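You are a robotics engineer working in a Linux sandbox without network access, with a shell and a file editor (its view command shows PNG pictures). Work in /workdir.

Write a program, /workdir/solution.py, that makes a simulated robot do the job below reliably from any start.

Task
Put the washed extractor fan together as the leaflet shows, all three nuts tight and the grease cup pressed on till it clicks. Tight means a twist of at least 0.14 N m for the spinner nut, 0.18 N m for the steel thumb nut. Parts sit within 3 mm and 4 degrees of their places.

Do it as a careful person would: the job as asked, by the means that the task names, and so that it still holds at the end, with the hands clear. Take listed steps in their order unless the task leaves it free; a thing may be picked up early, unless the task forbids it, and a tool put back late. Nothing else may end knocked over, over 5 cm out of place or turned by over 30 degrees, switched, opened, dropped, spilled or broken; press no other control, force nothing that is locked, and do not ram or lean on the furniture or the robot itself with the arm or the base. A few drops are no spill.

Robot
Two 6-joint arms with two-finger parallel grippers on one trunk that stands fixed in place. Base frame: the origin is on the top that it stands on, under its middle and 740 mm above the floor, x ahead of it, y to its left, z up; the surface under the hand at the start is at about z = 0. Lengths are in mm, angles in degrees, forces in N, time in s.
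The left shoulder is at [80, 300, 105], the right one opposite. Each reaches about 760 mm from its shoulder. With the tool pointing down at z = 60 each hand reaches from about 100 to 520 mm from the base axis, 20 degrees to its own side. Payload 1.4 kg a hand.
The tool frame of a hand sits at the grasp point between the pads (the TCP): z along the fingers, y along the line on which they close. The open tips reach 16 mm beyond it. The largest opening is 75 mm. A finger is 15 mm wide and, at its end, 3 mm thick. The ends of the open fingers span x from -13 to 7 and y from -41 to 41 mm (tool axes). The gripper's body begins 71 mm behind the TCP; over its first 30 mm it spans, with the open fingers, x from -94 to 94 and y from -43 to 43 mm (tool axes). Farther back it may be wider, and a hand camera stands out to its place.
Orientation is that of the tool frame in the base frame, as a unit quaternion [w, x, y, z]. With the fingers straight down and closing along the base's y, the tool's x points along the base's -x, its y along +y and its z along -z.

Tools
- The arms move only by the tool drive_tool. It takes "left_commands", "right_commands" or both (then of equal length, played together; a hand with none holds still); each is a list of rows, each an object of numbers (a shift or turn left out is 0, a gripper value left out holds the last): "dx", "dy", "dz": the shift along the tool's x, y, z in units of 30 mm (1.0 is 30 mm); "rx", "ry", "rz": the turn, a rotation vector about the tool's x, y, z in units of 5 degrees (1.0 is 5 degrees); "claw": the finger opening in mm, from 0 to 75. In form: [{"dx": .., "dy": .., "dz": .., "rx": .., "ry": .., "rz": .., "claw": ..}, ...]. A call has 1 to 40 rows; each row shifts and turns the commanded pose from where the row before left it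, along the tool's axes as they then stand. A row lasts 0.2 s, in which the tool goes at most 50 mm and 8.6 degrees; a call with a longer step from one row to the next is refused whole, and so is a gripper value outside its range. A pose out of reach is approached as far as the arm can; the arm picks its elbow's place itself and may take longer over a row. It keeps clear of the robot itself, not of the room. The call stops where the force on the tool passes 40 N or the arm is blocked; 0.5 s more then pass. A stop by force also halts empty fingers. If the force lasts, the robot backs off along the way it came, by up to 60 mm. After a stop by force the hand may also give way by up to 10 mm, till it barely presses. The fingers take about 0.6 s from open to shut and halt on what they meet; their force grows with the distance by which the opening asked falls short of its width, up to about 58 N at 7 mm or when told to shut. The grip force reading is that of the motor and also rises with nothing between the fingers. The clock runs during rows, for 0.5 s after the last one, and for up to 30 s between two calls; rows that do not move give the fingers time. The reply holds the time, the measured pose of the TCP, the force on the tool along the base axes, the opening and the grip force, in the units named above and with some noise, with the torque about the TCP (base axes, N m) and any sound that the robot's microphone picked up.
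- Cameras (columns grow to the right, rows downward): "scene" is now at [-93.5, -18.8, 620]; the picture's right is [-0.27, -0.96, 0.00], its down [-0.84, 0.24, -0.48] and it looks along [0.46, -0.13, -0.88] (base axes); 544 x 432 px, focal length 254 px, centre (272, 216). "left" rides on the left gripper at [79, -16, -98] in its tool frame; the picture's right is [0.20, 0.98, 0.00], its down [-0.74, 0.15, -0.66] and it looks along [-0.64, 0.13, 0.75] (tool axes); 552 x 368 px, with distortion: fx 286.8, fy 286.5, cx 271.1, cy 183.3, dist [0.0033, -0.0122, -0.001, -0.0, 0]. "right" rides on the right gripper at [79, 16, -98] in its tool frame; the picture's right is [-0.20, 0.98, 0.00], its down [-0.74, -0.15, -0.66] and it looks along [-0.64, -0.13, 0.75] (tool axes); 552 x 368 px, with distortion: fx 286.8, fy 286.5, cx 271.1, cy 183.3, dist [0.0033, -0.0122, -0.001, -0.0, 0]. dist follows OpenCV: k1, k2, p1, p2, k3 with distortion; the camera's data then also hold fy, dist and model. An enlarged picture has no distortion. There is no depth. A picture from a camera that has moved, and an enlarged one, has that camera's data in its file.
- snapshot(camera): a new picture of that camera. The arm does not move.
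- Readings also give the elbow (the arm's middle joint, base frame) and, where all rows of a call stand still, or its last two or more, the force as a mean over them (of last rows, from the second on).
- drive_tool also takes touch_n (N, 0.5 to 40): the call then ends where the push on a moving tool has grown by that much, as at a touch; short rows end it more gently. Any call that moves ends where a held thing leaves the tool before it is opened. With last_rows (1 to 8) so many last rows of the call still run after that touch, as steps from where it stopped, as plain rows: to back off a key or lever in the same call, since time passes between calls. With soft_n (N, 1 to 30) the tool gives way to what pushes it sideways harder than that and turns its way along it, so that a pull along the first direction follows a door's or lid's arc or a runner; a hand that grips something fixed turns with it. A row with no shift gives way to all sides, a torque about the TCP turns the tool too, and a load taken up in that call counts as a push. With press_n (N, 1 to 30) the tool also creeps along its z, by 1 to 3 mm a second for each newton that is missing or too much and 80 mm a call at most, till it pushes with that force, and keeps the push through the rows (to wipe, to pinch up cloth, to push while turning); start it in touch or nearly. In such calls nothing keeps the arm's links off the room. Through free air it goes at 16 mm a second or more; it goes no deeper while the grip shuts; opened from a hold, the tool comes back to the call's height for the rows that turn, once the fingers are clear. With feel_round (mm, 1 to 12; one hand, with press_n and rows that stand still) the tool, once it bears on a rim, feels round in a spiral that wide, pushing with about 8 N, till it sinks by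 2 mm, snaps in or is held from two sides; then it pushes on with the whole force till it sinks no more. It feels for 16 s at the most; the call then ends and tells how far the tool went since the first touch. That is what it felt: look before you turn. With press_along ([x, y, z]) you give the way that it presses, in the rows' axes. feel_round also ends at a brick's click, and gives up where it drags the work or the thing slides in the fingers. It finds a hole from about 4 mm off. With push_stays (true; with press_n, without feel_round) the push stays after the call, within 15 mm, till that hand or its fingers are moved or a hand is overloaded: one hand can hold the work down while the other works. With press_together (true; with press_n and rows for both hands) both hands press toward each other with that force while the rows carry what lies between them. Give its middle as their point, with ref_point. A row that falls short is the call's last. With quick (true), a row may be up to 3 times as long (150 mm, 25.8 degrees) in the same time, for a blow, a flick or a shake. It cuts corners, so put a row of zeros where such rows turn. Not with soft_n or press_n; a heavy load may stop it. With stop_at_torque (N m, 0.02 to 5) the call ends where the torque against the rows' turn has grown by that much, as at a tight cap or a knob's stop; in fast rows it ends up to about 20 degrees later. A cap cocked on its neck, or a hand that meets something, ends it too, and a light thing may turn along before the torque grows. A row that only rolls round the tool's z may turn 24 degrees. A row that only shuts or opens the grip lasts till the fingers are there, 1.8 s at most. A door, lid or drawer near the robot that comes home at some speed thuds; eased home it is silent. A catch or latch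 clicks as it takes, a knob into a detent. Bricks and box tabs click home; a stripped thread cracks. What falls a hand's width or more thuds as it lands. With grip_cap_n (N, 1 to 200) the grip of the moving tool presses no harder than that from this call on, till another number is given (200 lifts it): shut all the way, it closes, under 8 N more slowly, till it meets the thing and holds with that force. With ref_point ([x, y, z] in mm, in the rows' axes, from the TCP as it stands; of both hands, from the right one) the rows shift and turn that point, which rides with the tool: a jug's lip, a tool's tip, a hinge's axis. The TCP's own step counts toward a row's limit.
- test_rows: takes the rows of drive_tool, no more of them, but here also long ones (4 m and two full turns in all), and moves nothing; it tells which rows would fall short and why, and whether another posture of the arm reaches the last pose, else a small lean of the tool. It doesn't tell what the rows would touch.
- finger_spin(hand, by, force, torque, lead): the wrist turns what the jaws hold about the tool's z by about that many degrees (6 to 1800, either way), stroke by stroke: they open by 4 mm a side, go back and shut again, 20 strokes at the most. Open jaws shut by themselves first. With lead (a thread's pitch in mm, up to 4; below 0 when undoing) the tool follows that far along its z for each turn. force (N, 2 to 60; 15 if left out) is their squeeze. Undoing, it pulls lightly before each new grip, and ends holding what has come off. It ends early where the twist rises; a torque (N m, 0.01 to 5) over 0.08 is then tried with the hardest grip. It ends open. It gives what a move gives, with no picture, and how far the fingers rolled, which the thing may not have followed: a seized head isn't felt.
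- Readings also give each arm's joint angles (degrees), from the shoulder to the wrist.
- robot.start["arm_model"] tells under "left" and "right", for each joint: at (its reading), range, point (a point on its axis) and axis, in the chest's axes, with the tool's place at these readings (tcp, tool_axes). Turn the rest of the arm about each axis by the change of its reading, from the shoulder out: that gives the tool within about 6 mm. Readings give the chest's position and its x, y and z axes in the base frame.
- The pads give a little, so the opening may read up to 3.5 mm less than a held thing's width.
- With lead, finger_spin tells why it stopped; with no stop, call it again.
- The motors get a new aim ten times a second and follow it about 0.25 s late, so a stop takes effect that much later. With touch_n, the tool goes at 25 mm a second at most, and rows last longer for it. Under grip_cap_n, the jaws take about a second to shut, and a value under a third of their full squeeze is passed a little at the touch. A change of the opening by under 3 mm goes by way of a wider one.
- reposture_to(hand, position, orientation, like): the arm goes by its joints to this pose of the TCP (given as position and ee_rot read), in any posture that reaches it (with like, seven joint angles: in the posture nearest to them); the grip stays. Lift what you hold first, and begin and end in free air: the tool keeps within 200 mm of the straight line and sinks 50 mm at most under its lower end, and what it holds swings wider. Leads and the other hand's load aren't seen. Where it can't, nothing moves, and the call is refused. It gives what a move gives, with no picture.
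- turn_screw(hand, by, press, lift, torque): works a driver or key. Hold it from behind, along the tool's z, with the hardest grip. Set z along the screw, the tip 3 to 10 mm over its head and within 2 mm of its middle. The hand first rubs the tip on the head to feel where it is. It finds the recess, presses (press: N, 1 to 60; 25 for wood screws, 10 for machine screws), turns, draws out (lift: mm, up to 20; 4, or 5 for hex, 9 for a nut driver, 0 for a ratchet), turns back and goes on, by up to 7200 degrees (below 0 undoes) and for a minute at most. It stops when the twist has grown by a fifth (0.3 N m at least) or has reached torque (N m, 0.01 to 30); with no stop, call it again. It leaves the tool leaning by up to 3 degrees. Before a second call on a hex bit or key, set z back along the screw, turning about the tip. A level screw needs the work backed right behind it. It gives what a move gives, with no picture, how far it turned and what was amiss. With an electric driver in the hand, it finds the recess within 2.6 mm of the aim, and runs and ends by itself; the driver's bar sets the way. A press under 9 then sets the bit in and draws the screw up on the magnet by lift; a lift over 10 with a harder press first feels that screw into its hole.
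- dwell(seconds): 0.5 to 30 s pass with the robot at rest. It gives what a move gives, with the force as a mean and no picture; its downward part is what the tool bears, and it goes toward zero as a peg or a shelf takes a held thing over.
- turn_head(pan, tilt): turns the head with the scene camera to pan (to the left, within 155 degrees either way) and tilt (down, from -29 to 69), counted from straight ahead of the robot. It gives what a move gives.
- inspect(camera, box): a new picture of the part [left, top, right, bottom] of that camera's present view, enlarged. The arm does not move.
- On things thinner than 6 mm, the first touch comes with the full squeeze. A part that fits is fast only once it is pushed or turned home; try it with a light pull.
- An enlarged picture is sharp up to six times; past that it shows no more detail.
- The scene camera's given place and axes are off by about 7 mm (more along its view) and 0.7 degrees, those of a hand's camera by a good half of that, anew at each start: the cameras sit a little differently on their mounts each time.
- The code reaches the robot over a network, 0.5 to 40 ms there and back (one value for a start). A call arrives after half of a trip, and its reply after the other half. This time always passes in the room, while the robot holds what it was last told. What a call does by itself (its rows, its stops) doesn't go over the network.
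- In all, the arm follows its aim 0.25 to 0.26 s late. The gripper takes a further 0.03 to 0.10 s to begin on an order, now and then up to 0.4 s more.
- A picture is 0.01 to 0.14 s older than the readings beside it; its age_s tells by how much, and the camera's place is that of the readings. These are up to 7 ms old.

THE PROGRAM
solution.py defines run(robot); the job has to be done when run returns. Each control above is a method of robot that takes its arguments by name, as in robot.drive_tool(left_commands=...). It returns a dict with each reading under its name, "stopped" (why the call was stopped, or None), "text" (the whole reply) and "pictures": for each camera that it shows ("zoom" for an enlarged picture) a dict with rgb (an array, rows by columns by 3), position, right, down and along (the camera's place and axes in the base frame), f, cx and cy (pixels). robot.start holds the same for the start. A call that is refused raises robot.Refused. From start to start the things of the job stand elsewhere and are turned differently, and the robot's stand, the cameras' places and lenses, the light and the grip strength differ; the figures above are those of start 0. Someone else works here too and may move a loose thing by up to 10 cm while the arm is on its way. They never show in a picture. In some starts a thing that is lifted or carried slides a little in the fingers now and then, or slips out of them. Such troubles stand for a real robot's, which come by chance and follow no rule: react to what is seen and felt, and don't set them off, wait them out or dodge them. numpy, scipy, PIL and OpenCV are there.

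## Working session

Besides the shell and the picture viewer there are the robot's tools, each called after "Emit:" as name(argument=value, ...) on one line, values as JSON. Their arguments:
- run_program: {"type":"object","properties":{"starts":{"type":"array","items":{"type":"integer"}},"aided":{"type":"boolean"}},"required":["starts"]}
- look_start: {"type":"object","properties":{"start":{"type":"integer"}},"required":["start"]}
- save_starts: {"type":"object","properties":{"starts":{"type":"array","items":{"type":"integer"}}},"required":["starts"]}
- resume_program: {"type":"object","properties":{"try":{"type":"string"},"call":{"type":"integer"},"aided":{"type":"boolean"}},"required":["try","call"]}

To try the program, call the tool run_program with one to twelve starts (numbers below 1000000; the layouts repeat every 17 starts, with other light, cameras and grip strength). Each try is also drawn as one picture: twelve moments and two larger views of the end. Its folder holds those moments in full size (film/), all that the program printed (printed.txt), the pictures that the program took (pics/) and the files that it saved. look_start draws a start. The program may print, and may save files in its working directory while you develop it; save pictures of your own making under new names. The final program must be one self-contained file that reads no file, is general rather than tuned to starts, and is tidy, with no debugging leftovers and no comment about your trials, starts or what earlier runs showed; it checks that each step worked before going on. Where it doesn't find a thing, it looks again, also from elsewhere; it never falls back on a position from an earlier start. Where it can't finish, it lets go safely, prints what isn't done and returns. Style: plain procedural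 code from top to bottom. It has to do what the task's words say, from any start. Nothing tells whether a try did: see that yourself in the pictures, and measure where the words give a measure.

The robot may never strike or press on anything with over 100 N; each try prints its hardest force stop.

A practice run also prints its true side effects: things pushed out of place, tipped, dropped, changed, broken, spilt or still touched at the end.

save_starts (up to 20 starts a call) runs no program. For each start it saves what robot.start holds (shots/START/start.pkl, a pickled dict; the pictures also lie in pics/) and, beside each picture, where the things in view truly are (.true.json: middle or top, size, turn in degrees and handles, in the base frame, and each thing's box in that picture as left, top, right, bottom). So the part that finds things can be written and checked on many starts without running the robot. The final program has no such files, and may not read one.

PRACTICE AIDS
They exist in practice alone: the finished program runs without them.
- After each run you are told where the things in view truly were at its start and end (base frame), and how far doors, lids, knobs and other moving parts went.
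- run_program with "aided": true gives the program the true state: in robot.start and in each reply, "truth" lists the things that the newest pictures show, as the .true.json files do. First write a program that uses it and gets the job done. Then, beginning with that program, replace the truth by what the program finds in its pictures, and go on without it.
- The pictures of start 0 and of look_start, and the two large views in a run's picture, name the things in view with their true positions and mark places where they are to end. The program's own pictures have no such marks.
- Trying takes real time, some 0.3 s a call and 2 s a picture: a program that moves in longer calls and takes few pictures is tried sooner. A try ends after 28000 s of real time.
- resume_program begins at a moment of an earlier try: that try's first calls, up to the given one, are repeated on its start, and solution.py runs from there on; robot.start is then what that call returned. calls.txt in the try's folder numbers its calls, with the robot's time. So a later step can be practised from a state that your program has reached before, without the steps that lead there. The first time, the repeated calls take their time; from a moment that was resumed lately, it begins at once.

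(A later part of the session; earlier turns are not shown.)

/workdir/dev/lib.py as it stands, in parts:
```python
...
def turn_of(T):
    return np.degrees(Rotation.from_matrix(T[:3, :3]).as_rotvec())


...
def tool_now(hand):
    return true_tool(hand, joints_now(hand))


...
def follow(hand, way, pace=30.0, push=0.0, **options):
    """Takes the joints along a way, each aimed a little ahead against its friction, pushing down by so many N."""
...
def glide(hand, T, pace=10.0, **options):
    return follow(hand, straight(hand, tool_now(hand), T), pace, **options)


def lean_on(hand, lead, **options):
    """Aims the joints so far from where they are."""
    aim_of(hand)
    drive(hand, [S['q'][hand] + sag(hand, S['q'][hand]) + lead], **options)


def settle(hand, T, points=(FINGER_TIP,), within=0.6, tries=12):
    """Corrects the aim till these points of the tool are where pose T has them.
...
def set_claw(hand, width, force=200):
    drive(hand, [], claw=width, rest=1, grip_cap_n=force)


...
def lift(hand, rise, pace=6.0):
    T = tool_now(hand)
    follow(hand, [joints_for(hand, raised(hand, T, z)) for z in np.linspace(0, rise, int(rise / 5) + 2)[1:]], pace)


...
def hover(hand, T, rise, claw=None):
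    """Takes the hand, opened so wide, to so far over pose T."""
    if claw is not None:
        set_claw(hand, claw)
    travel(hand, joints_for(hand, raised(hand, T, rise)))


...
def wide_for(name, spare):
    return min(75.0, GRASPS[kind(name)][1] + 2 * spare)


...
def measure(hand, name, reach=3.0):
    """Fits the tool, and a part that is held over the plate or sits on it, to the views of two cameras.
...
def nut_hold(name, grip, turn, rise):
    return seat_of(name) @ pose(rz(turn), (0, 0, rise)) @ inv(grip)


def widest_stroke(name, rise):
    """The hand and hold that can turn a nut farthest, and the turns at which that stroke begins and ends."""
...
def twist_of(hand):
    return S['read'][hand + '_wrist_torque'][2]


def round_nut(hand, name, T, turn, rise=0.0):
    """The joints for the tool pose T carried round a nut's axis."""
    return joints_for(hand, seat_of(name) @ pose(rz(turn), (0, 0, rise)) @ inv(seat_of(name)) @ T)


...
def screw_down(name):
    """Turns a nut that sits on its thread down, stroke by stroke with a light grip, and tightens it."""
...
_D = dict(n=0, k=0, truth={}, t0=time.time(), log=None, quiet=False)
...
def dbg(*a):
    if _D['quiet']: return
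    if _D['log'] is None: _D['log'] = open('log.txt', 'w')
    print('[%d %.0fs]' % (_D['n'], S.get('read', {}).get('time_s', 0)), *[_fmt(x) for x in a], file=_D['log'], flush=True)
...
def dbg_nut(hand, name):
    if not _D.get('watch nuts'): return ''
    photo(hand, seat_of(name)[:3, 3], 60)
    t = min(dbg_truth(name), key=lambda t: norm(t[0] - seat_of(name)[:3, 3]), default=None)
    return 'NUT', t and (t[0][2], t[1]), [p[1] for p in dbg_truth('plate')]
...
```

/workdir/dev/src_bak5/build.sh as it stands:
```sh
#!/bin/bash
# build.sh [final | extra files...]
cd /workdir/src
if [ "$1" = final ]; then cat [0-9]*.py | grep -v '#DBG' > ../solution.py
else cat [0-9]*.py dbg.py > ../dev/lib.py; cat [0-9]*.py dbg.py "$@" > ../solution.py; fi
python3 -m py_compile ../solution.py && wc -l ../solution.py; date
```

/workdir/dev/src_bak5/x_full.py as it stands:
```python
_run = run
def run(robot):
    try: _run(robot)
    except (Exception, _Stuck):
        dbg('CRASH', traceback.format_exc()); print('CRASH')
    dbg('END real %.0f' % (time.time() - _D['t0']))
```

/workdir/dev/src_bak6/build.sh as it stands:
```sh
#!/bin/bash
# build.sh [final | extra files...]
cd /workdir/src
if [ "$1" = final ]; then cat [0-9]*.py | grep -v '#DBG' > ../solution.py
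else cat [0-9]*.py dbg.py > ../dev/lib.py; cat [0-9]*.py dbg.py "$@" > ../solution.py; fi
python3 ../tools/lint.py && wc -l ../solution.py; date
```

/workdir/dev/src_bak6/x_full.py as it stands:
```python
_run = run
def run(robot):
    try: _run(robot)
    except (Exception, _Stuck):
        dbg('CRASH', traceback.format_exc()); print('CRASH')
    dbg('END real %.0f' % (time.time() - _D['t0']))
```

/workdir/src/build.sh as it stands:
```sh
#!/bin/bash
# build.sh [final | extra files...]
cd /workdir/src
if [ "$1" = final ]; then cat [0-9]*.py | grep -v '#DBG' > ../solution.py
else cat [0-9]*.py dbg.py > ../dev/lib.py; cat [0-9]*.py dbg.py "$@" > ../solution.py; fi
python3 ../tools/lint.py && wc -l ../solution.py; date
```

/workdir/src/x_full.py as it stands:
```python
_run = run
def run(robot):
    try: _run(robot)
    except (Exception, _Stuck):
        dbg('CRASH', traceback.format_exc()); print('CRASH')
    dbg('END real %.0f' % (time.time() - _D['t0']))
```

```bash
cd /workdir; cat src/40_motion.py src/50_calib.py
```

```text
# ---------------------------------------------------------------- moving the arms

STIFFNESS = np.array([80.0, 80.0, 80.0, 10.0, 10.0, 10.0])  # N m a radian
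SWIVEL_PLAY = 0.14
WEIGHT = {'spacer': 0.05, 'wheel': 1.0, 'spinner': 0.15, 'cowl': 1.0, 'guard': 1.0, 'thumb': 0.35, 'cup': 0.2}  # N
PARKED = {hand: np.array([0.0, -40.0, 95.0, 50.0, 0.0, -100.0 * side]) for hand, side in SIDE.items()}
STRETCHED = {hand: np.array([0.0, 15.0, 45.0, 45.0, 0.0, -100.0 * side]) for hand, side in SIDE.items()}
READY = np.array([0.0, -25.0, 85.0, 72.0, 0.0, 0.0])


def take_readings(reply):
    S['read'] = reply
    for hand, side in SIDE.items():
        j = reply[hand + '_joint angles']
        q = np.array([-side * j[0], j[1], j[3], j[4], side * (j[5] - 90), side * j[6]])
        tcp = forward(hand, q)[:3, 3]
        J = np.stack([(forward(hand, q + 0.1 * e)[:3, 3] - tcp) * 10 for e in np.eye(6)], 1)
        q = q + J.T @ np.linalg.solve(J @ J.T + 12 * np.eye(3), reply[hand + '_position'] - tcp)
        turned = q[0] - S['q'].get(hand, q)[0]
        S['play'][hand] = float(np.clip(S['play'].get(hand, 0) - turned, -SWIVEL_PLAY, SWIVEL_PLAY))
        S['q'][hand] = q


def act(name, **arguments):
    try:
        reply = getattr(S['robot'], name)(**arguments)
    except S['robot'].Refused as refusal:
        raise RuntimeError('%s was refused: %s' % (name, refusal))
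    if 'left_position' in reply:
        take_readings(reply)
    for sound in re.findall('click|snap|pop', reply['text'].partition('heard')[2]):
        S['clicked'] = sound != 'pop' and (S['clicked'] or 'cup' in S['held'].values())
    dbg_call(name, arguments, reply)  #DBG
    return reply


def opening(hand):
    return S['read'][hand + '_grip_width']


def strain(hand, q, point, force, twist=0.0):
    """How far the aim must lie from the joints q for an upward force at a point of the tool and a twist about the upright."""
    T = forward(hand, q)
    moves = [forward(hand, q + 0.1 * e) @ inv(T) for e in np.eye(6)]
    work = [force * (apply(M @ T, point) - apply(T, point))[2] / 1000 + twist * M[1, 0] for M in moves]
    return np.degrees(np.array(work) / np.radians(0.1) / STIFFNESS)


def dead_band(hand):
    """By how much friction keeps each joint short of its aim."""
    reach = norm((S['read'][hand + '_position'] - arm_base(hand))[:2])
    return np.array([0.25, 0.11 + reach / 740, 0.45, 0.4, 0.36, 0.33])


def sag(hand, q):
    name = S['held'][hand]
    return strain(hand, q, middle(name, S['grip'][hand]), WEIGHT[kind(name)]) if name else np.zeros(6)


def set_aim(hand, q):
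    """Commands joints close to the present ones outright, not as a step from the last command; tells whether the robot took them."""
    T, side = forward(hand, q), SIDE[hand]
    try:
        act('reposture_to', hand=hand, position=T[:3, 3].tolist(),
            orientation=np.roll(Rotation.from_matrix(T[:3, :3]).as_quat(), 1).tolist(),
            like=np.array([-side * q[0], q[1], 0, q[2], q[3], 90 + side * q[4], side * q[5]]).tolist())
    except RuntimeError:
        return False
    return True


def aim_of(hand):
    """The joints as commanded; at the start and after a call that was cut short they are set anew."""
    if S['aim'][hand] is None:
        q = S['q'][hand] + sag(hand, S['q'][hand])
        S['aim'][hand] = q if set_aim(hand, q) else S['q'][hand]
    return S['aim'][hand]


def lead_of(hand):
    """By how much the joints' aim pulls against their friction."""
    return aim_of(hand) - S['q'][hand] - sag(hand, S['q'][hand])


def row_between(A, B):
    D = inv(A) @ B
    return dict(zip(('dx', 'dy', 'dz', 'rx', 'ry', 'rz'), np.r_[D[:3, 3] / 30, turn_of(D) / 5].tolist()))


def drive(hand, aims, pace=30.0, spin=7.5, claw=None, rest=0, **options):
    """Commands these joints one after another, at most pace mm and spin degrees a row.

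    False where turning a nut was cut short; any other stop is an error."""
    corners = [aim_of(hand)] + list(aims)
    way = corners[:1]
    for a, b in zip(corners, corners[1:]):
        way += list(np.linspace(a, b, int(abs(b - a).max() / 4) + 2)[1:])
    poses = [forward(hand, q) for q in way]
    clock = np.cumsum([0] + [max(norm(B[:3, 3] - A[:3, 3]) / pace, norm(turn_of(inv(A) @ B)) / spin, 1e-6)
                             for A, B in zip(poses, poses[1:])])
    poses = [forward(hand, [np.interp(t, clock, joint) for joint in np.transpose(way)])
             for t in np.linspace(0, clock[-1], int(clock[-1]) + 2)]
    rows = [row_between(A, B) if aims else {} for A, B in zip(poses, poses[1:])] + [{} for _ in range(rest)]
    if claw is not None:
        rows[0]['claw'] = float(np.clip(claw, 0, 75))
    if spin > 8.5:
        options['quick'] = True
    for first in range(0, len(rows), 40):
        S['aim'][hand] = None
        reply = act('drive_tool', **{hand + '_commands': rows[first:first + 40]}, **options)
        if 'stop_at_torque' in options and any(word in (reply['stopped'] or '') for word in ('torque', 'held thing')):
            return False
        demand(not reply['stopped'], reply['stopped'])
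        demand('out of reach' not in reply['text'], 'the %s arm fell short' % hand)
    S['aim'][hand] = way[-1]
    return True


def follow(hand, way, pace=30.0, push=0.0, **options):
    """Takes the joints along a way, each aimed a little ahead against its friction, pushing down by so many N."""
    band = dead_band(hand)
    aims, lead, last = [], np.clip(lead_of(hand), -band, band), S['q'][hand]
    for q in way:
        lead = np.clip(lead + 4 * (q - last), -0.85 * band, 0.85 * band)
        aims.append(q + lead + sag(hand, q) + (strain(hand, q, FINGER_TIP, -push) if push else 0))
        last = q
    return drive(hand, aims, pace, **options)


def straight(hand, A, B):
    count = int(max(norm(B[:3, 3] - A[:3, 3]) / 4, norm(turn_of(inv(A) @ B)) / 5)) + 1
    return [joints_for(hand, blend(A, B, (k + 1) / count)) for k in range(count)]


def glide(hand, T, pace=10.0, **options):
    return follow(hand, straight(hand, tool_now(hand), T), pace, **options)


def lean_on(hand, lead, **options):
    """Aims the joints so far from where they are."""
    aim_of(hand)
    drive(hand, [S['q'][hand] + sag(hand, S['q'][hand]) + lead], **options)


def settle(hand, T, points=(FINGER_TIP,), within=0.6, tries=12):
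    """Corrects the aim till these points of the tool are where pose T has them.

    The last bit is left to the shoulder, for the height, and to the wrist, which have the finest steps."""
    where = lambda pose_: apply(pose_, points) * [1, 1, 0.4]
    for count in range(tries):
        q, now = joints_now(hand), tool_now(hand)
        miss, askew = where(T) - where(now), norm(turn_of(inv(now) @ T)) > 1.0 + 0.08 * count
        if norm(miss).max() < within * (1 + count / 20) and not askew:
            break
        lack = joints_for(hand, T) - q
        if askew or norm(miss).max() > 3.5:
            lack *= abs(lack) > 0.12
        else:
            J = np.stack([(where(true_tool(hand, q + e)) - where(now)).ravel() for e in np.diag([0, 1, 0, 1, 1, 1])], 1)
            lack = np.linalg.solve(J.T @ J + 0.3 * np.eye(6), J.T @ miss.ravel())
            lack *= abs(lack) * abs(J).max(0) > 0.35 * within
        way, lead = np.sign(lack), lead_of(hand)
        lean_on(hand, np.clip(np.where(way, way * np.maximum(way * lead, 0.6 * dead_band(hand)) + 0.85 * lack, 0.3 * lead), -3, 3))
    dbg('   settle', count, miss.ravel() / np.tile([1, 1, 0.4], len(points)))  #DBG


def dip(hand, depth):
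    """Lowers the hand by the shoulder alone, which at the studs' height moves it straight down."""
    reach = norm((S['read'][hand + '_position'] - arm_base(hand))[:2]) - 20
    lean_on(hand, np.eye(6)[1] * (dead_band(hand) + np.degrees(depth / reach)), pace=2.5)


def set_claw(hand, width, force=200):
    drive(hand, [], claw=width, rest=1, grip_cap_n=force)


def park(hand):
    if not S['parked'][hand]:
        follow(hand, route(hand, READY) + [PARKED[hand]], 40)
        S['parked'][hand] = True


def wake(hand):
    park(OTHER[hand])
    if S['parked'][hand]:
        S['parked'][hand] = False
        follow(hand, [READY], 40, spin=12)


# ---------------------------------------------------------------- keeping clear of things

HAND_BODY = np.vstack([grid(np.linspace(-94, 94, 11), np.linspace(-43, 43, 5), (-71,)),
                       grid((-94, -45, 0, 50, 104), (-48, 0, 48), (-100, -135)), grid((-85, 0), (-40, 40), (-180, -230))])
# the open hand as the robot keeps it off itself: x, y, z, radius, and how far y follows the opening
HAND_BALLS = np.vstack([np.linspace(a, b, 5) * [1, side, 1, 1, side] for side in (1, -1) for a, b in (
    ((-3, 35, 8, 21, 0.5), (-3, 55, -66, 21, 0.5)), ((-81, 44, -64, 33, 0), (-16, 34, -46, 33, 0.15)))] + [(85, 0, -105, 32, 0)])


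def finger_points(width):
    slices = np.array(FINGER_SLICES, float)[::-1]
    points = []
    for z in (16, 8, -2, -11, -25, -40, -58):
        x0, x1, thick = (np.interp(z, slices[:, 3], slices[:, i]) for i in range(3))
        points += [(x, side * (width / 2 + y), z) for x in np.linspace(x0, x1, 2 + int((x1 - x0) / 14))
                   for y in (0, thick) for side in (1, -1)]
    return np.array(points)


def tube_gap(points, inner, outer, foot, top, x=0.0, y=0.0):
    radius = np.hypot(points[:, 0] - x, points[:, 1] - y)
    side, over = np.maximum(radius - outer, inner - radius), np.maximum(points[:, 2] - top, foot - points[:, 2])
    return np.hypot(np.maximum(side, 0), np.maximum(over, 0)) + np.minimum(np.maximum(side, over), 0)


def box_gap(points, low, high):
    out = np.maximum(np.array(low) - points, points - np.array(high))
    return norm(np.maximum(out, 0)) + np.minimum(out.max(1), 0)


def gap(points, skip=(), ground=True):
    """The least distance from these points to the things, the robot's feet, the table and the bounds of the work place."""
    gaps = [tube_gap(points, -9, 24, 0, 700), tube_gap(points, -9, 50, 0, 25)]
    gaps += [tube_gap(points - arm_base(hand), -9, 55, 0, 145) for hand in SIDE]
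    on_board = apply(inv(S['board']), points)
    gaps.append(-box_gap(on_board, (-600, -700, -900), (380, 690, 900)))
    if ground:
        gaps += [points[:, 2], box_gap(on_board, (-160, -450, -50), (160, 450, BOARD_TOP))]
    for name, T in S['at'].items():
        if name in skip:
            continue
        local = apply(inv(T), points)
        if name == 'leaflet':
            gaps.append(box_gap(local, (-210, -10, -400), (210, 300, 0)))
            continue
        if name == 'plate' and ground:
            gaps.append(box_gap(local, (-115, -100, 0), (115, 100, 12)))
        if norm(local[:, :2]).min() < shape_of(name)['radius'] + 60:
            gaps += [tube_gap(local, a, b, foot, top, x, y) for x, y, a, b, foot, top in cover(name)['veils']]
    return float(min(g.min() for g in gaps))


def self_gap(hand, q, width=None):
    """How far the hand is from where the arm would halt to keep off the trunk and the arms' feet and upper arms."""
    shoulder, elbow, wrist, _, tool = links(hand, q)
    arm = np.vstack([np.linspace(elbow[:3, 3], wrist[:3, 3], 6), np.linspace(wrist[:3, 3], apply(tool, [-44, 0, -90]), 4)])
    shut = 75 - (opening(hand) if width is None else width)
    points, gaps = apply(tool, HAND_BALLS[:, :3] - HAND_BALLS[:, 4:] * [0, shut, 0]), [norm(arm[:, :2]).min() - 72]
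    own, other = arm_base(hand), arm_base(OTHER[hand])
    for a, b, radius in ((own + [18, -80, 43], own + [18, 80, 43], 15), (shoulder[:3, 3], apply(shoulder, [-62, 0, UPPER_ARM]), 35),
                         (other + [18, -80, 43], other + [18, 80, 43], 19), (other + [20, 0, 60], other + [0, 0, 130], 45),
                         (0 * UP, 700 * UP, 15), (0 * UP, 36 * UP, 40)):
        along = np.clip((points - a) @ (b - a) / norm(b - a) ** 2, 0, 1)
        gaps.append((norm(points - a - along[:, None] * (b - a)) - HAND_BALLS[:, 3] - radius).min())
    return min(gaps)


def carried_points(hand, width=None):
    points = [HAND_BODY, finger_points(opening(hand) if width is None else width)]
    if S['held'][hand]:
        points.append(apply(S['grip'][hand], hull(S['held'][hand])))
    return np.vstack(points)


def raised(hand, T, rise):
    """The pose T lifted, leaning outward as far as the wrist needs for it, and drawn outward as far as the upper arm does."""
    outward, room = rz(heading(T[:3, 3] - arm_base(hand))), self_gap(hand, joints_for(hand, T))
    for least, away, lean in itertools.product((min(room - 1, 9), min(room - 4, 2)), range(0, int(rise) + 1, 8), range(0, 61, 3)):
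        lifted = pose(outward @ ry(-lean) @ outward.T @ T[:3, :3], T[:3, 3] + outward @ [away, 0, rise])
        q = joints_for(hand, lifted)
        if leeway(q) > 1.5 and self_gap(hand, q) > least:
            return lifted
    raise RuntimeError('the %s hand cannot rise here' % hand)


def lift(hand, rise, pace=6.0):
    T = tool_now(hand)
    follow(hand, [joints_for(hand, raised(hand, T, z)) for z in np.linspace(0, rise, int(rise / 5) + 2)[1:]], pace)


def ladder(hand, q, room):
    """The joints q, and those of ever higher poses over them, as far as there is room."""
    rungs = [q]
    for rise in (20, 40, 80, 120, 160, 200, 240, 280):
        try:
            T = raised(hand, true_tool(hand, q), rise)
        except RuntimeError:
            break
        if T[2, 3] > 380 or room(joints_for(hand, T)) < min(room(q) - 3, 8):
            break
        rungs.append(joints_for(hand, T))
    return rungs


def route(hand, goal):
    """The lowest way of the joints to goal on which the hand and its load keep clear of everything, if need be with a detour."""
    start, points = S['q'][hand], carried_points(hand)
    room = lambda q: min(gap(apply(true_tool(hand, q), points)), self_gap(hand, q) + 3)
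    up, down, at_ends = ladder(hand, start, room), ladder(hand, goal, room), min(room(start), room(goal))
    heights = sorted(itertools.product(range(len(up)), range(len(down))), key=sum)
    detours = [0] * len(heights) + list(S['chance'].normal(0, [6, 8, 14, 10, 5, 25], (1500, 6)) * np.linspace(0.8, 2.5, 1500)[:, None])
    best = (-1e9, None)
    for (i, j), detour in zip(itertools.cycle(heights), detours):
        via = (up[i] + down[j]) / 2 + detour
        if np.any(detour) and leeway(via) < 3:
            continue
        way = np.vstack([np.linspace(end, via, int(abs((end - via) / [2, 2, 2, 2, 5, 5]).max()) + 2) for end in (up[i], down[j])])
        least = 1e9
        for q in S['chance'].permutation(way):
            least = min(least, room(q))
            if least <= best[0]:
                break
        if least > best[0]:
            best = (least, up[1:i + 1] + [via] + down[j::-1])
        if best[0] > 16 or ((len(way) < 11 or np.any(detour)) and best[0] > min(at_ends - 2, 11)):
            return best[1]
    demand(best[0] > 6, 'no clear way for the %s arm' % hand)
    return best[1]


def travel(hand, goal):
    """Takes the arm through free air to the joints goal."""
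    wake(hand)
    follow(hand, route(hand, goal), 25.0 if S['held'][hand] else 40.0)
    _q = S['q'][hand]  #DBG
    set_aim(hand, aim_of(hand))
    abs(S['q'][hand] - _q).max() > 0.3 and dbg('resync', S['q'][hand] - _q, lead_of(hand))  #DBG


def hover(hand, T, rise, claw=None):
    """Takes the hand, opened so wide, to so far over pose T."""
    if claw is not None:
        set_claw(hand, claw)
    travel(hand, joints_for(hand, raised(hand, T, rise)))


# ---------------------------------------------------------------- calibration

ERROR_SPREAD = np.array([1, 0.7, 0.7, 3, 2, 2, 12, 10, 6, 0.8, 0.8, 0.01, 0.6, 0.6, 5, 0.25, 0.25, 0.25])


def in_view(hand, T, point):
    x, y, z = apply(inv(T @ S['mount'][hand]), point)
    return z > 50 and abs(x / z) < 0.45 and -0.45 < y / z < 0.05


def view_postures(hand, target, count):
    """Postures, as unlike each other as may be, from which the hand's camera sees a point."""
    chance, points, found = S['chance'], carried_points(hand, 75), []
    for _ in range(6000):
        swivel = heading(target - arm_base(hand)) + chance.uniform(-50, 50)
        place = arm_base(hand) + rz(swivel) @ [chance.uniform(170, 430), 0, chance.uniform(150, 240)]
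        T = pose(rz(swivel) @ ry(-chance.uniform(0, 28)) @ rx(chance.uniform(-15, 15)) @ rz(chance.uniform(-100, 100)) @ DOWN, place)
        over_board = abs(apply(inv(S['board']), place)[1]) < 450 and place[0] > 130
        if over_board and in_view(hand, T, target) and leeway(joints_for(hand, T)) > 3 and gap(apply(T, points)) > 40:
            found.append(joints_for(hand, T))
            if len(found) == 8 * count:
                break
    unlike = lambda a, b: norm((a - b) / [15, 12, 15, 10, 10, 45])
    chosen = found[:1]
    while len(chosen) < min(count, len(found)):
        chosen.append(max(found, key=lambda q: min(unlike(q, c) for c in chosen)))
    return sorted(chosen, key=lambda q: q[5])


def fit_mount(hand, pictures):
    """Finds how the camera sits on the hand from the fingers' outline."""
    M = inv(CAMERA_MOUNT[hand])
    guesses = []
    for depth in range(-12, 13, 3):
        score = sum(slide(p, finger_shape(hand, p['opening']), shift(z=depth) @ M, 55) for p in pictures)
        guesses.append((score.max(), [*(best_shift(score) * (118 + depth) / pictures[0]['f']), depth, 0, 0, 0]))
    layers = [(p, finger_shape(hand, p['opening']), lambda x: step(x) @ M) for p in pictures]
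    x, marks = align(layers, [5, 5, 5, 0.35, 0.35, 0.35], 1.2, max(guesses)[1], rounds=9)
    dbg('mount', hand, x, marks); dbg_draw('mount', layers, x)  #DBG
    demand(np.mean([mark[0] for mark in marks]) > 0.5, 'the %s fingers are not seen' % hand)
    S['mount'][hand] = inv(step(x) @ M)


def fit_arm(hand, sights):
    """Finds the arm's errors from sights: (joints, true pose of the tool, the point that was looked at)."""
    def misses(errors):
        rows = []
        for q, T, point in sights:
            E = true_tool(hand, q, errors) @ inv(T)
            far = max(1, norm(T[:3, 3] - point) / 300)
            rows += [(apply(E, point) - point) / (0.6 * far), turn_of(E) / (0.14 * far)]
        return np.concatenate(rows + [errors / ERROR_SPREAD])

    errors = S['errors'][hand].copy()
    for turn in range(5):
        miss = misses(errors)
        J = np.stack([(misses(errors + 0.01 * e) - miss) * 100 for e in np.eye(len(errors))], 1)
        off = norm(miss[:-len(errors)].reshape(-1, 6)) / np.sqrt(6)
        weight = np.r_[np.repeat(1 / np.sqrt(1 + (off / 2) ** 2 * (turn > 0)), 6), np.ones(len(errors))]
        errors -= np.linalg.lstsq(J * weight[:, None], miss * weight, rcond=None)[0]
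    dbg('arm', hand, errors, off)  #DBG
    S['errors'][hand] = errors
    return off


def calibrate(hand):
    """Looks at the plate from many postures to learn where the hand truly is."""
    survey()
    plate, views, finger_views = S['at']['plate'], [], []
    for k, q in enumerate(view_postures(hand, apply(plate, 40 * UP), 10)):
        travel(hand, q)
        set_claw(hand, (75, 24, 75, 48)[k % 4])
        views.append((joints_now(hand), photo(hand, apply(plate, hull('plate')), 25)))
        if k < 6:
            picture = photo(hand, apply(tool_now(hand), grid((6,), (-50, 50), (20, -30))), 6)
            finger_views.append(dict(picture, opening=opening(hand), mask=np.zeros_like(picture['mask'])))
    demand(len(views) >= 4 and follow_plate() < 1.5, 'the %s hand got no steady view of the plate' % hand)
    fit_mount(hand, finger_views)
    sights, centre = [], np.array([0, 0, 60.0])
    for q, picture in views:
        M = inv(picture['pose']) @ plate
        M = pose(swing(apply(M, centre), apply(slid(picture, SHAPES['plate'], M, 45), centre))) @ M
        layers = [(picture, SHAPES['plate'], lambda x: M @ step(x))]
        x, marks = align(layers, [20, 20, 20, 5, 5, 5], 5, rounds=10)
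        marks[0][0] < 0.7 and dbg('  sight', q, x, marks)  #DBG
        if marks[0][0] > 0.55:
            sights.append((q, plate @ inv(M @ step(x)) @ inv(S['mount'][hand]), apply(plate, [0, 0, 40])))
    if len(sights) < 4 or np.median(fit_arm(hand, sights)) > 2.5:
        S['errors'][hand] = np.zeros(18)
        raise RuntimeError('the %s arm could not be calibrated' % hand)
    S['calibration'][hand] = S['errors'][hand].copy()
```

```bash
cd /workdir/src; cat > x_undo.py <<'EOF'


def _probe(name):
    hand, grip, start, end = widest_stroke(name, 3)
    half = (start + end) / 2
    hover(hand, nut_hold(name, grip, half, 0), 34, wide_for(name, 8))
    measure(hand, name, 5)
    goal = nut_hold(name, grip, half, 0)
    glide(hand, goal, 5); settle(hand, goal, within=0.8)
    _D['watch nuts'] = True
    for tag, claw in (('free', wide_for(name, 7)), ('gripped', 0)):
        settle(hand, goal, within=0.8)
        set_claw(hand, claw); lean_on(hand, 0); first = tool_now(hand)
        for turn in np.arange(0.5, 9 if claw == 0 else 4, 0.5):
            follow(hand, [round_nut(hand, name, first, turn)], rest=3)
            dbg('PROBE', name, tag, turn, turn_of(tool_now(hand) @ inv(first))[2], twist_of(hand), dbg_nut(hand, name) if claw == 0 else '')
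    _D['watch nuts'] = False
    lean_on(hand, 0); set_claw(hand, wide_for(name, 7)); lift(hand, 28)
_install = install
def install(name):
    _install(name)
    if name == 'spinner':
        _probe(name); screw_down(name)
    if name == 'cup':
        for nut in ('thumb 1', 'thumb 2'):
            try: _probe(nut)
            except Exception as e: dbg('probe failed', nut, repr(e))
EOF
./build.sh x_undo.py x_full.py
```

```text
2127 ../solution.py
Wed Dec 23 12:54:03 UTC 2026
```

Emit:
run_program(starts=[3,15,7,12], aided=true)

```text
start 3: the program ran to its end; ended at 1316 s after 1056 calls; force stops 0; side effects: none; picture: runs/034_start3/film.png
truly, at the start (base frame, mm): fan motor plate middle [225.0, 101.0, 66.0], turned 167.0 degrees; shaft spacer middle [390.0, 174.0, 13.0], turned -90.0 degrees; fan wheel middle [226.0, 335.0, 24.0], turned 81.0 degrees; fan cowl middle [325.0, 524.0, 53.0], turned -167.0 degrees; wire guard middle [445.0, -262.0, 18.0], turned -59.0 degrees; spinner nut middle [200.0, -133.0, 18.0], turned 29.0 degrees; steel thumb nut middle [416.0, 60.0, 16.0], turned 43.0 degrees; steel thumb nut middle [124.0, -160.0, 8.0], turned 88.0 degrees; grease cup middle [496.0, 370.0, 24.0], turned -80.0 degrees; blue prep board middle [338.0, 112.0, 4.0], turned -90.0 degrees; fan leaflet middle [623.0, 112.0, 133.0], turned -90.0 degrees
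truly, at the end (base frame, mm): fan motor plate middle [224.0, 101.0, 66.0], turned 167.0 degrees; shaft spacer middle [224.0, 101.0, 47.0], turned -44.0 degrees; fan wheel middle [226.0, 105.0, 68.0], turned 69.0 degrees; fan cowl middle [225.0, 101.0, 62.0], turned 110.0 degrees; wire guard middle [222.0, 102.0, 118.0], turned -13.0 degrees; steel thumb nut middle [318.0, 79.0, 124.0], turned 51.0 degrees; steel thumb nut middle [126.0, 124.0, 117.0], turned 30.0 degrees; grease cup middle [222.0, 102.0, 129.0], turned -92.0 degrees
Fitted: spacer.
Fitted: wheel.
Fitted: spinner.
Fitted: cowl.
Fitted: guard.
Fitted: thumb 1.
Fitted: thumb 2.
Fitted: cup.
The fan is put together.

start 15: the program ran to its end; ended at 1435 s after 1173 calls; force stops 0; side effects: none; picture: runs/034_start15/film.png
truly, at the start (base frame, mm): fan motor plate middle [338.0, 112.0, 68.0], turned -90.0 degrees; shaft spacer middle [143.0, 98.0, 5.0], turned -7.0 degrees; fan wheel middle [280.0, 327.0, 24.0], turned -90.0 degrees; fan cowl middle [499.0, 488.0, 52.0], turned -94.0 degrees; wire guard middle [382.0, -271.0, 18.0], turned -72.0 degrees; spinner nut middle [414.0, -61.0, 18.0], turned 13.0 degrees; steel thumb nut middle [169.0, -229.0, 11.0], turned 155.0 degrees; steel thumb nut middle [161.0, 42.0, 11.0], turned 90.0 degrees; grease cup middle [451.0, 320.0, 24.0], turned 174.0 degrees; blue prep board middle [338.0, 112.0, 4.0], turned -90.0 degrees; fan leaflet middle [614.0, 102.0, 133.0], turned -90.0 degrees
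truly, at the end (base frame, mm): fan motor plate middle [338.0, 112.0, 68.0], turned -90.0 degrees; fan wheel middle [335.0, 109.0, 70.0], turned -134.0 degrees; fan cowl middle [338.0, 111.0, 65.0], turned -154.0 degrees; wire guard middle [338.0, 111.0, 120.0], turned -90.0 degrees; spinner nut middle [338.0, 112.0, 97.0], turned 3.0 degrees; steel thumb nut middle [338.0, 211.0, 123.0], turned 166.0 degrees; steel thumb nut middle [338.0, 13.0, 123.0], turned -161.0 degrees; grease cup middle [338.0, 111.0, 131.0], turned 150.0 degrees
Fitted: spacer.
Fitted: wheel.
Fitted: spinner.
Fitted: cowl.
Fitted: guard.
Mishap: stopped in row 28 (left hand): the held thing left the tool; the commanded pose is now the measured one.
Fitted: thumb 1.
Fitted: thumb 2.
Fitted: cup.
The fan is put together.

start 7: the program ran to its end; ended at 1403 s after 1184 calls; force stops 0; side effects: none; picture: runs/034_start7/film.png
truly, at the start (base frame, mm): fan motor plate middle [369.0, 79.0, 68.0], turned -5.0 degrees; shaft spacer middle [172.0, -20.0, 13.0], turned 112.0 degrees; fan wheel middle [217.0, 318.0, 24.0], turned -35.0 degrees; fan cowl middle [440.0, 505.0, 52.0], turned -91.0 degrees; wire guard middle [433.0, -267.0, 18.0], turned -80.0 degrees; spinner nut middle [420.0, -102.0, 18.0], turned -75.0 degrees; steel thumb nut middle [163.0, 83.0, 16.0], turned 19.0 degrees; steel thumb nut middle [279.0, -241.0, 16.0], turned -38.0 degrees; grease cup middle [442.0, 344.0, 24.0], turned -157.0 degrees; blue prep board middle [321.0, 109.0, 4.0], turned -90.0 degrees; fan leaflet middle [627.0, 123.0, 133.0], turned -87.0 degrees
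truly, at the end (base frame, mm): fan motor plate middle [369.0, 79.0, 68.0], turned -5.0 degrees; fan wheel middle [372.0, 77.0, 70.0], turned -27.0 degrees; fan cowl middle [370.0, 80.0, 65.0], turned -143.0 degrees; wire guard middle [370.0, 80.0, 120.0], turned -5.0 degrees; spinner nut middle [369.0, 79.0, 97.0], turned -59.0 degrees; steel thumb nut middle [468.0, 72.0, 123.0], turned 51.0 degrees; steel thumb nut middle [270.0, 87.0, 123.0], turned -45.0 degrees; grease cup middle [370.0, 80.0, 131.0], turned -171.0 degrees
Fitted: spacer.
Fitted: wheel.
Fitted: spinner.
Fitted: cowl.
Fitted: guard.
Mishap: the thumb 1 has come off its thread.
Fitted: thumb 1.
Fitted: thumb 2.
Fitted: cup.
The fan is put together.

start 12: the program ran to its end; ended at 2810 s after 1626 calls; force stops 0; side effects: none; picture: runs/034_start12/film.png
truly, at the start (base frame, mm): fan motor plate middle [274.0, 200.0, 68.0], turned 20.0 degrees; shaft spacer middle [188.0, -96.0, 13.0], turned 2.0 degrees; fan wheel middle [174.0, 483.0, 24.0], turned -135.0 degrees; fan cowl middle [415.0, 525.0, 53.0], turned 97.0 degrees; wire guard middle [410.0, -196.0, 18.0], turned -7.0 degrees; spinner nut middle [179.0, -163.0, 18.0], turned -114.0 degrees; steel thumb nut middle [261.0, -224.0, 16.0], turned 102.0 degrees; steel thumb nut middle [288.0, -59.0, 16.0], turned -47.0 degrees; grease cup middle [408.0, 375.0, 24.0], turned 3.0 degrees; blue prep board middle [325.0, 201.0, 4.0], turned -89.0 degrees; fan leaflet middle [619.0, 168.0, 133.0], turned -91.0 degrees; orange t-shirt middle [284.0, -642.0, 10.0], its own corners (two of the hem, then the upper outer ends) [[492.0, -809.0, 2.0], [489.0, -501.0, 14.0], [261.0, -527.0, 12.0], [259.0, -774.0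, 4.0]], the middle of its top edge [83.0, -627.0, 13.0], 63% lying open
truly, at the end (base frame, mm): fan motor plate middle [273.0, 200.0, 68.0], turned 20.0 degrees; fan wheel middle [270.0, 203.0, 70.0], turned 146.0 degrees; fan cowl middle [274.0, 200.0, 65.0], turned 37.0 degrees; wire guard middle [274.0, 200.0, 120.0], turned -160.0 degrees; spinner nut middle [273.0, 200.0, 97.0], turned -70.0 degrees; steel thumb nut middle [306.0, -149.0, 20.0], turned 1.0 degrees; steel thumb nut middle [288.0, -59.0, 16.0], turned -47.0 degrees; grease cup middle [408.0, 375.0, 24.0], turned 3.0 degrees; blue prep board middle [324.0, 201.0, 4.0], turned -89.0 degrees; fan leaflet middle [619.0, 168.0, 133.0], turned -91.0 degrees
Mishap: the spacer is not where it was.
Fitted: spacer.
Fitted: wheel.
Fitted: spinner.
Fitted: cowl.
Fitted: guard.
Mishap: stopped in row 1 (left hand): the held thing left the tool; the commanded pose is now the measured one.
Mishap: stopped in row 9 (left hand): the held thing left the tool; the commanded pose is now the measured one.
Mishap: the thumb 1 is not found.
Mishap: the thumb 1 is not found.
Mishap: the thumb 1 is not found.
Mishap: the thumb 1 is not found.
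Mishap: the thumb 1 is not found.
CRASH
```

```bash
cd /workdir; cp dev/final_033.py solution.py; for s in 3 15 7; do echo == $s; grep -E "PROBE|probe failed" runs/034_start$s/log.txt | cut -c1-120 | awk '{k=$4 $5; $1="";$2="";$3=""; print}' | cut -c1-80 | awk 'NR%2==0' | head -40; done
```

```text
== 3
   spinner free 1.00 0.63 -0.03
   spinner free 2.00 1.82 0.00
   spinner free 3.00 2.65 -0.04
   spinner gripped 0.50 0.09 -0.09 (NUT (94.00 96.00) (167.00))
   spinner gripped 1.50 0.23 -0.21 (NUT (94.00 96.00) (167.00))
   spinner gripped 2.50 0.72 -0.28 (NUT (94.00 96.00) (167.00))
   spinner gripped 3.50 1.55 -0.34 (NUT (94.00 97.00) (167.00))
   spinner gripped 4.50 2.54 -0.28 (NUT (94.00 98.00) (167.00))
   spinner gripped 5.50 3.52 -0.26 (NUT (94.00 99.00) (167.00))
   spinner gripped 6.50 4.43 -0.25 (NUT (94.00 100.00) (167.00))
   spinner gripped 7.50 5.23 -0.30 (NUT (94.00 101.00) (167.00))
   spinner gripped 8.50 6.64 -0.26 (NUT (94.00 102.00) (167.00))
   thumb 1 free 1.00 0.72 0.01
   thumb 1 free 2.00 1.63 -0.01
   thumb 1 free 3.00 2.83 0.02
   thumb 1 gripped 0.50 0.13 -0.03 (NUT (117.00 25.00) (167.00))
   thumb 1 gripped 1.50 0.23 -0.10 (NUT (117.00 26.00) (167.00))
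   thumb 1 gripped 2.50 0.65 -0.18 (NUT (117.00 26.00) (167.00))
   thumb 1 gripped 3.50 1.47 -0.19 (NUT (117.00 26.00) (167.00))
   thumb 1 gripped 4.50 2.18 -0.23 (NUT (117.00 27.00) (167.00))
   thumb 1 gripped 5.50 3.15 -0.24 (NUT (117.00 27.00) (167.00))
   thumb 1 gripped 6.50 4.04 -0.28 (NUT (117.00 28.00) (167.00))
   thumb 1 gripped 7.50 4.97 -0.31 (NUT (117.00 29.00) (167.00))
   thumb 1 gripped 8.50 5.95 -0.23 (NUT (117.00 30.00) (167.00))
   thumb 2 free 1.00 0.90 -0.02
   thumb 2 free 2.00 1.75 -0.02
   thumb 2 free 3.00 2.63 -0.03
   thumb 2 gripped 0.50 0.09 -0.09 (NUT (124.00 46.00) (167.00))
   thumb 2 gripped 1.50 0.42 -0.11 (NUT (124.00 47.00) (167.00))
   thumb 2 gripped 2.50 0.81 -0.13 (NUT (124.00 47.00) (167.00))
   thumb 2 gripped 3.50 1.41 -0.22 (NUT (124.00 47.00) (167.00))
   thumb 2 gripped 4.50 2.41 -0.21 (NUT (124.00 48.00) (167.00))
   thumb 2 gripped 5.50 3.41 -0.26 (NUT (124.00 49.00) (167.00))
   thumb 2 gripped 6.50 4.32 -0.24 (NUT (124.00 49.00) (167.00))
   thumb 2 gripped 7.50 5.21 -0.25 (NUT (124.00 50.00) (167.00))
   thumb 2 gripped 8.50 6.22 -0.26 (NUT (124.00 51.00) (167.00))
== 15
   spinner free 1.00 0.61 -0.05
   spinner free 2.00 1.51 -0.01
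   spinner free 3.00 2.82 0.00
   spinner gripped 0.50 0.11 -0.01 (NUT (97.00 3.00) (-90.00))
   spinner gripped 1.50 0.40 -0.11 (NUT (97.00 3.00) (-90.00))
   spinner gripped 2.50 0.97 -0.17 (NUT (97.00 3.00) (-90.00))
   spinner gripped 3.50 1.57 -0.27 (NUT (97.00 4.00) (-90.00))
   spinner gripped 4.50 2.50 -0.24 (NUT (97.00 4.00) (-90.00))
   spinner gripped 5.50 3.68 -0.20 (NUT (97.00 5.00) (-90.00))
   spinner gripped 6.50 4.59 -0.22 (NUT (97.00 6.00) (-90.00))
   spinner gripped 7.50 5.61 -0.22 (NUT (97.00 7.00) (-90.00))
   spinner gripped 8.50 6.65 -0.24 (NUT (97.00 8.00) (-90.00))
   thumb 1 free 1.00 1.07 0.01
   thumb 1 free 2.00 1.75 -0.06
   thumb 1 free 3.00 3.04 -0.03
   thumb 1 gripped 0.50 0.12 -0.01 (NUT (123.00 -167.00) (-90.00))
   thumb 1 gripped 1.50 0.34 -0.13 (NUT (123.00 -167.00) (-90.00))
   thumb 1 gripped 2.50 0.86 -0.21 (NUT (123.00 -166.00) (-90.00))
   thumb 1 gripped 3.50 1.58 -0.23 (NUT (123.00 -166.00) (-90.00))
   thumb 1 gripped 4.50 2.50 -0.28 (NUT (123.00 -165.00) (-90.00))
   thumb 1 gripped 5.50 3.64 -0.30 (NUT (123.00 -164.00) (-90.00))
   thumb 1 gripped 6.50 4.56 -0.28 (NUT (123.00 -163.00) (-90.00))
   thumb 1 gripped 7.50 5.48 -0.31 (NUT (123.00 -162.00) (-90.00))
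   thumb 1 gripped 8.50 6.53 -0.25 (NUT (123.00 -161.00) (-90.00))
   thumb 2 free 1.00 0.70 0.02
   thumb 2 free 2.00 1.62 -0.03
   thumb 2 free 3.00 2.41 0.00
   thumb 2 gripped 0.50 0.10 -0.06 (NUT (123.00 161.00) (-90.00))
   thumb 2 gripped 1.50 0.34 -0.09 (NUT (123.00 161.00) (-90.00))
   thumb 2 gripped 2.50 0.66 -0.16 (NUT (123.00 162.00) (-90.00))
   thumb 2 gripped 3.50 1.33 -0.24 (NUT (123.00 162.00) (-90.00))
   thumb 2 gripped 4.50 2.07 -0.28 (NUT (123.00 163.00) (-90.00))
   thumb 2 gripped 5.50 2.95 -0.32 (NUT (123.00 164.00) (-90.00))
   thumb 2 gripped 6.50 3.85 -0.27 (NUT (123.00 164.00) (-90.00))
   thumb 2 gripped 7.50 4.97 -0.30 (NUT (123.00 165.00) (-90.00))
   thumb 2 gripped 8.50 6.06 -0.31 (NUT (123.00 166.00) (-90.00))
== 7
   spinner free 1.00 0.61 -0.01
   spinner free 2.00 1.85 -0.06
   spinner free 3.00 2.67 0.00
   spinner gripped 0.50 -0.10 -0.13 (NUT (97.00 -59.00) (-5.00))
   spinner gripped 1.50 0.05 -0.26 (NUT (97.00 -58.00) (-5.00))
   spinner gripped 2.50 0.49 -0.22 (NUT (97.00 -58.00) (-5.00))
   spinner gripped 3.50 1.66 -0.21 (NUT (97.00 -56.00) (-5.00))
   spinner gripped 4.50 2.11 -0.27 (NUT (97.00 -55.00) (-5.00))
   spinner gripped 5.50 3.29 -0.27 (NUT (97.00 -54.00) (-5.00))
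   spinner gripped 6.50 4.74 -0.23 (NUT (97.00 -52.00) (-5.00))
   spinner gripped 7.50 5.38 -0.22 (NUT (97.00 -51.00) (-5.00))
   spinner gripped 8.50 6.59 -0.25 (NUT (97.00 -50.00) (-5.00))
   thumb 1 free 1.00 0.95 -0.04
   thumb 1 free 2.00 2.12 -0.02
   thumb 1 free 3.00 3.03 -0.04
   thumb 1 gripped 0.50 0.09 0.05 (NUT (123.00 49.00) (-5.00))
   thumb 1 gripped 1.50 0.27 -0.10 (NUT (123.00 49.00) (-5.00))
   thumb 1 gripped 2.50 0.90 -0.21 (NUT (123.00 50.00) (-5.00))
   thumb 1 gripped 3.50 1.94 -0.17 (NUT (123.00 50.00) (-5.00))
   thumb 1 gripped 4.50 3.93 -0.08 (NUT (123.00 50.00) (-5.00))
   thumb 1 gripped 5.50 4.43 -0.05 (NUT (123.00 50.00) (-5.00))
   thumb 1 gripped 6.50 5.38 -0.13 (NUT (123.00 50.00) (-5.00))
   thumb 1 gripped 7.50 6.40 -0.23 (NUT (123.00 50.00) (-5.00))
   thumb 1 gripped 8.50 7.22 -0.20 (NUT (123.00 51.00) (-5.00))
   thumb 2 free 1.00 0.75 0.01
   thumb 2 free 2.00 1.76 -0.04
   thumb 2 free 3.00 2.67 -0.01
   thumb 2 gripped 0.50 0.09 -0.05 (NUT (123.00 -50.00) (-5.00))
   thumb 2 gripped 1.50 0.21 -0.12 (NUT (123.00 -50.00) (-5.00))
   thumb 2 gripped 2.50 0.65 -0.19 (NUT (123.00 -50.00) (-5.00))
   thumb 2 gripped 3.50 1.21 -0.21 (NUT (123.00 -49.00) (-5.00))
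   thumb 2 gripped 4.50 2.06 -0.24 (NUT (123.00 -48.00) (-5.00))
   thumb 2 gripped 5.50 2.93 -0.28 (NUT (123.00 -48.00) (-5.00))
   thumb 2 gripped 6.50 3.82 -0.25 (NUT (123.00 -47.00) (-5.00))
   thumb 2 gripped 7.50 4.97 -0.24 (NUT (123.00 -46.00) (-5.00))
   thumb 2 gripped 8.50 6.22 -0.25 (NUT (123.00 -45.00) (-5.00))
```

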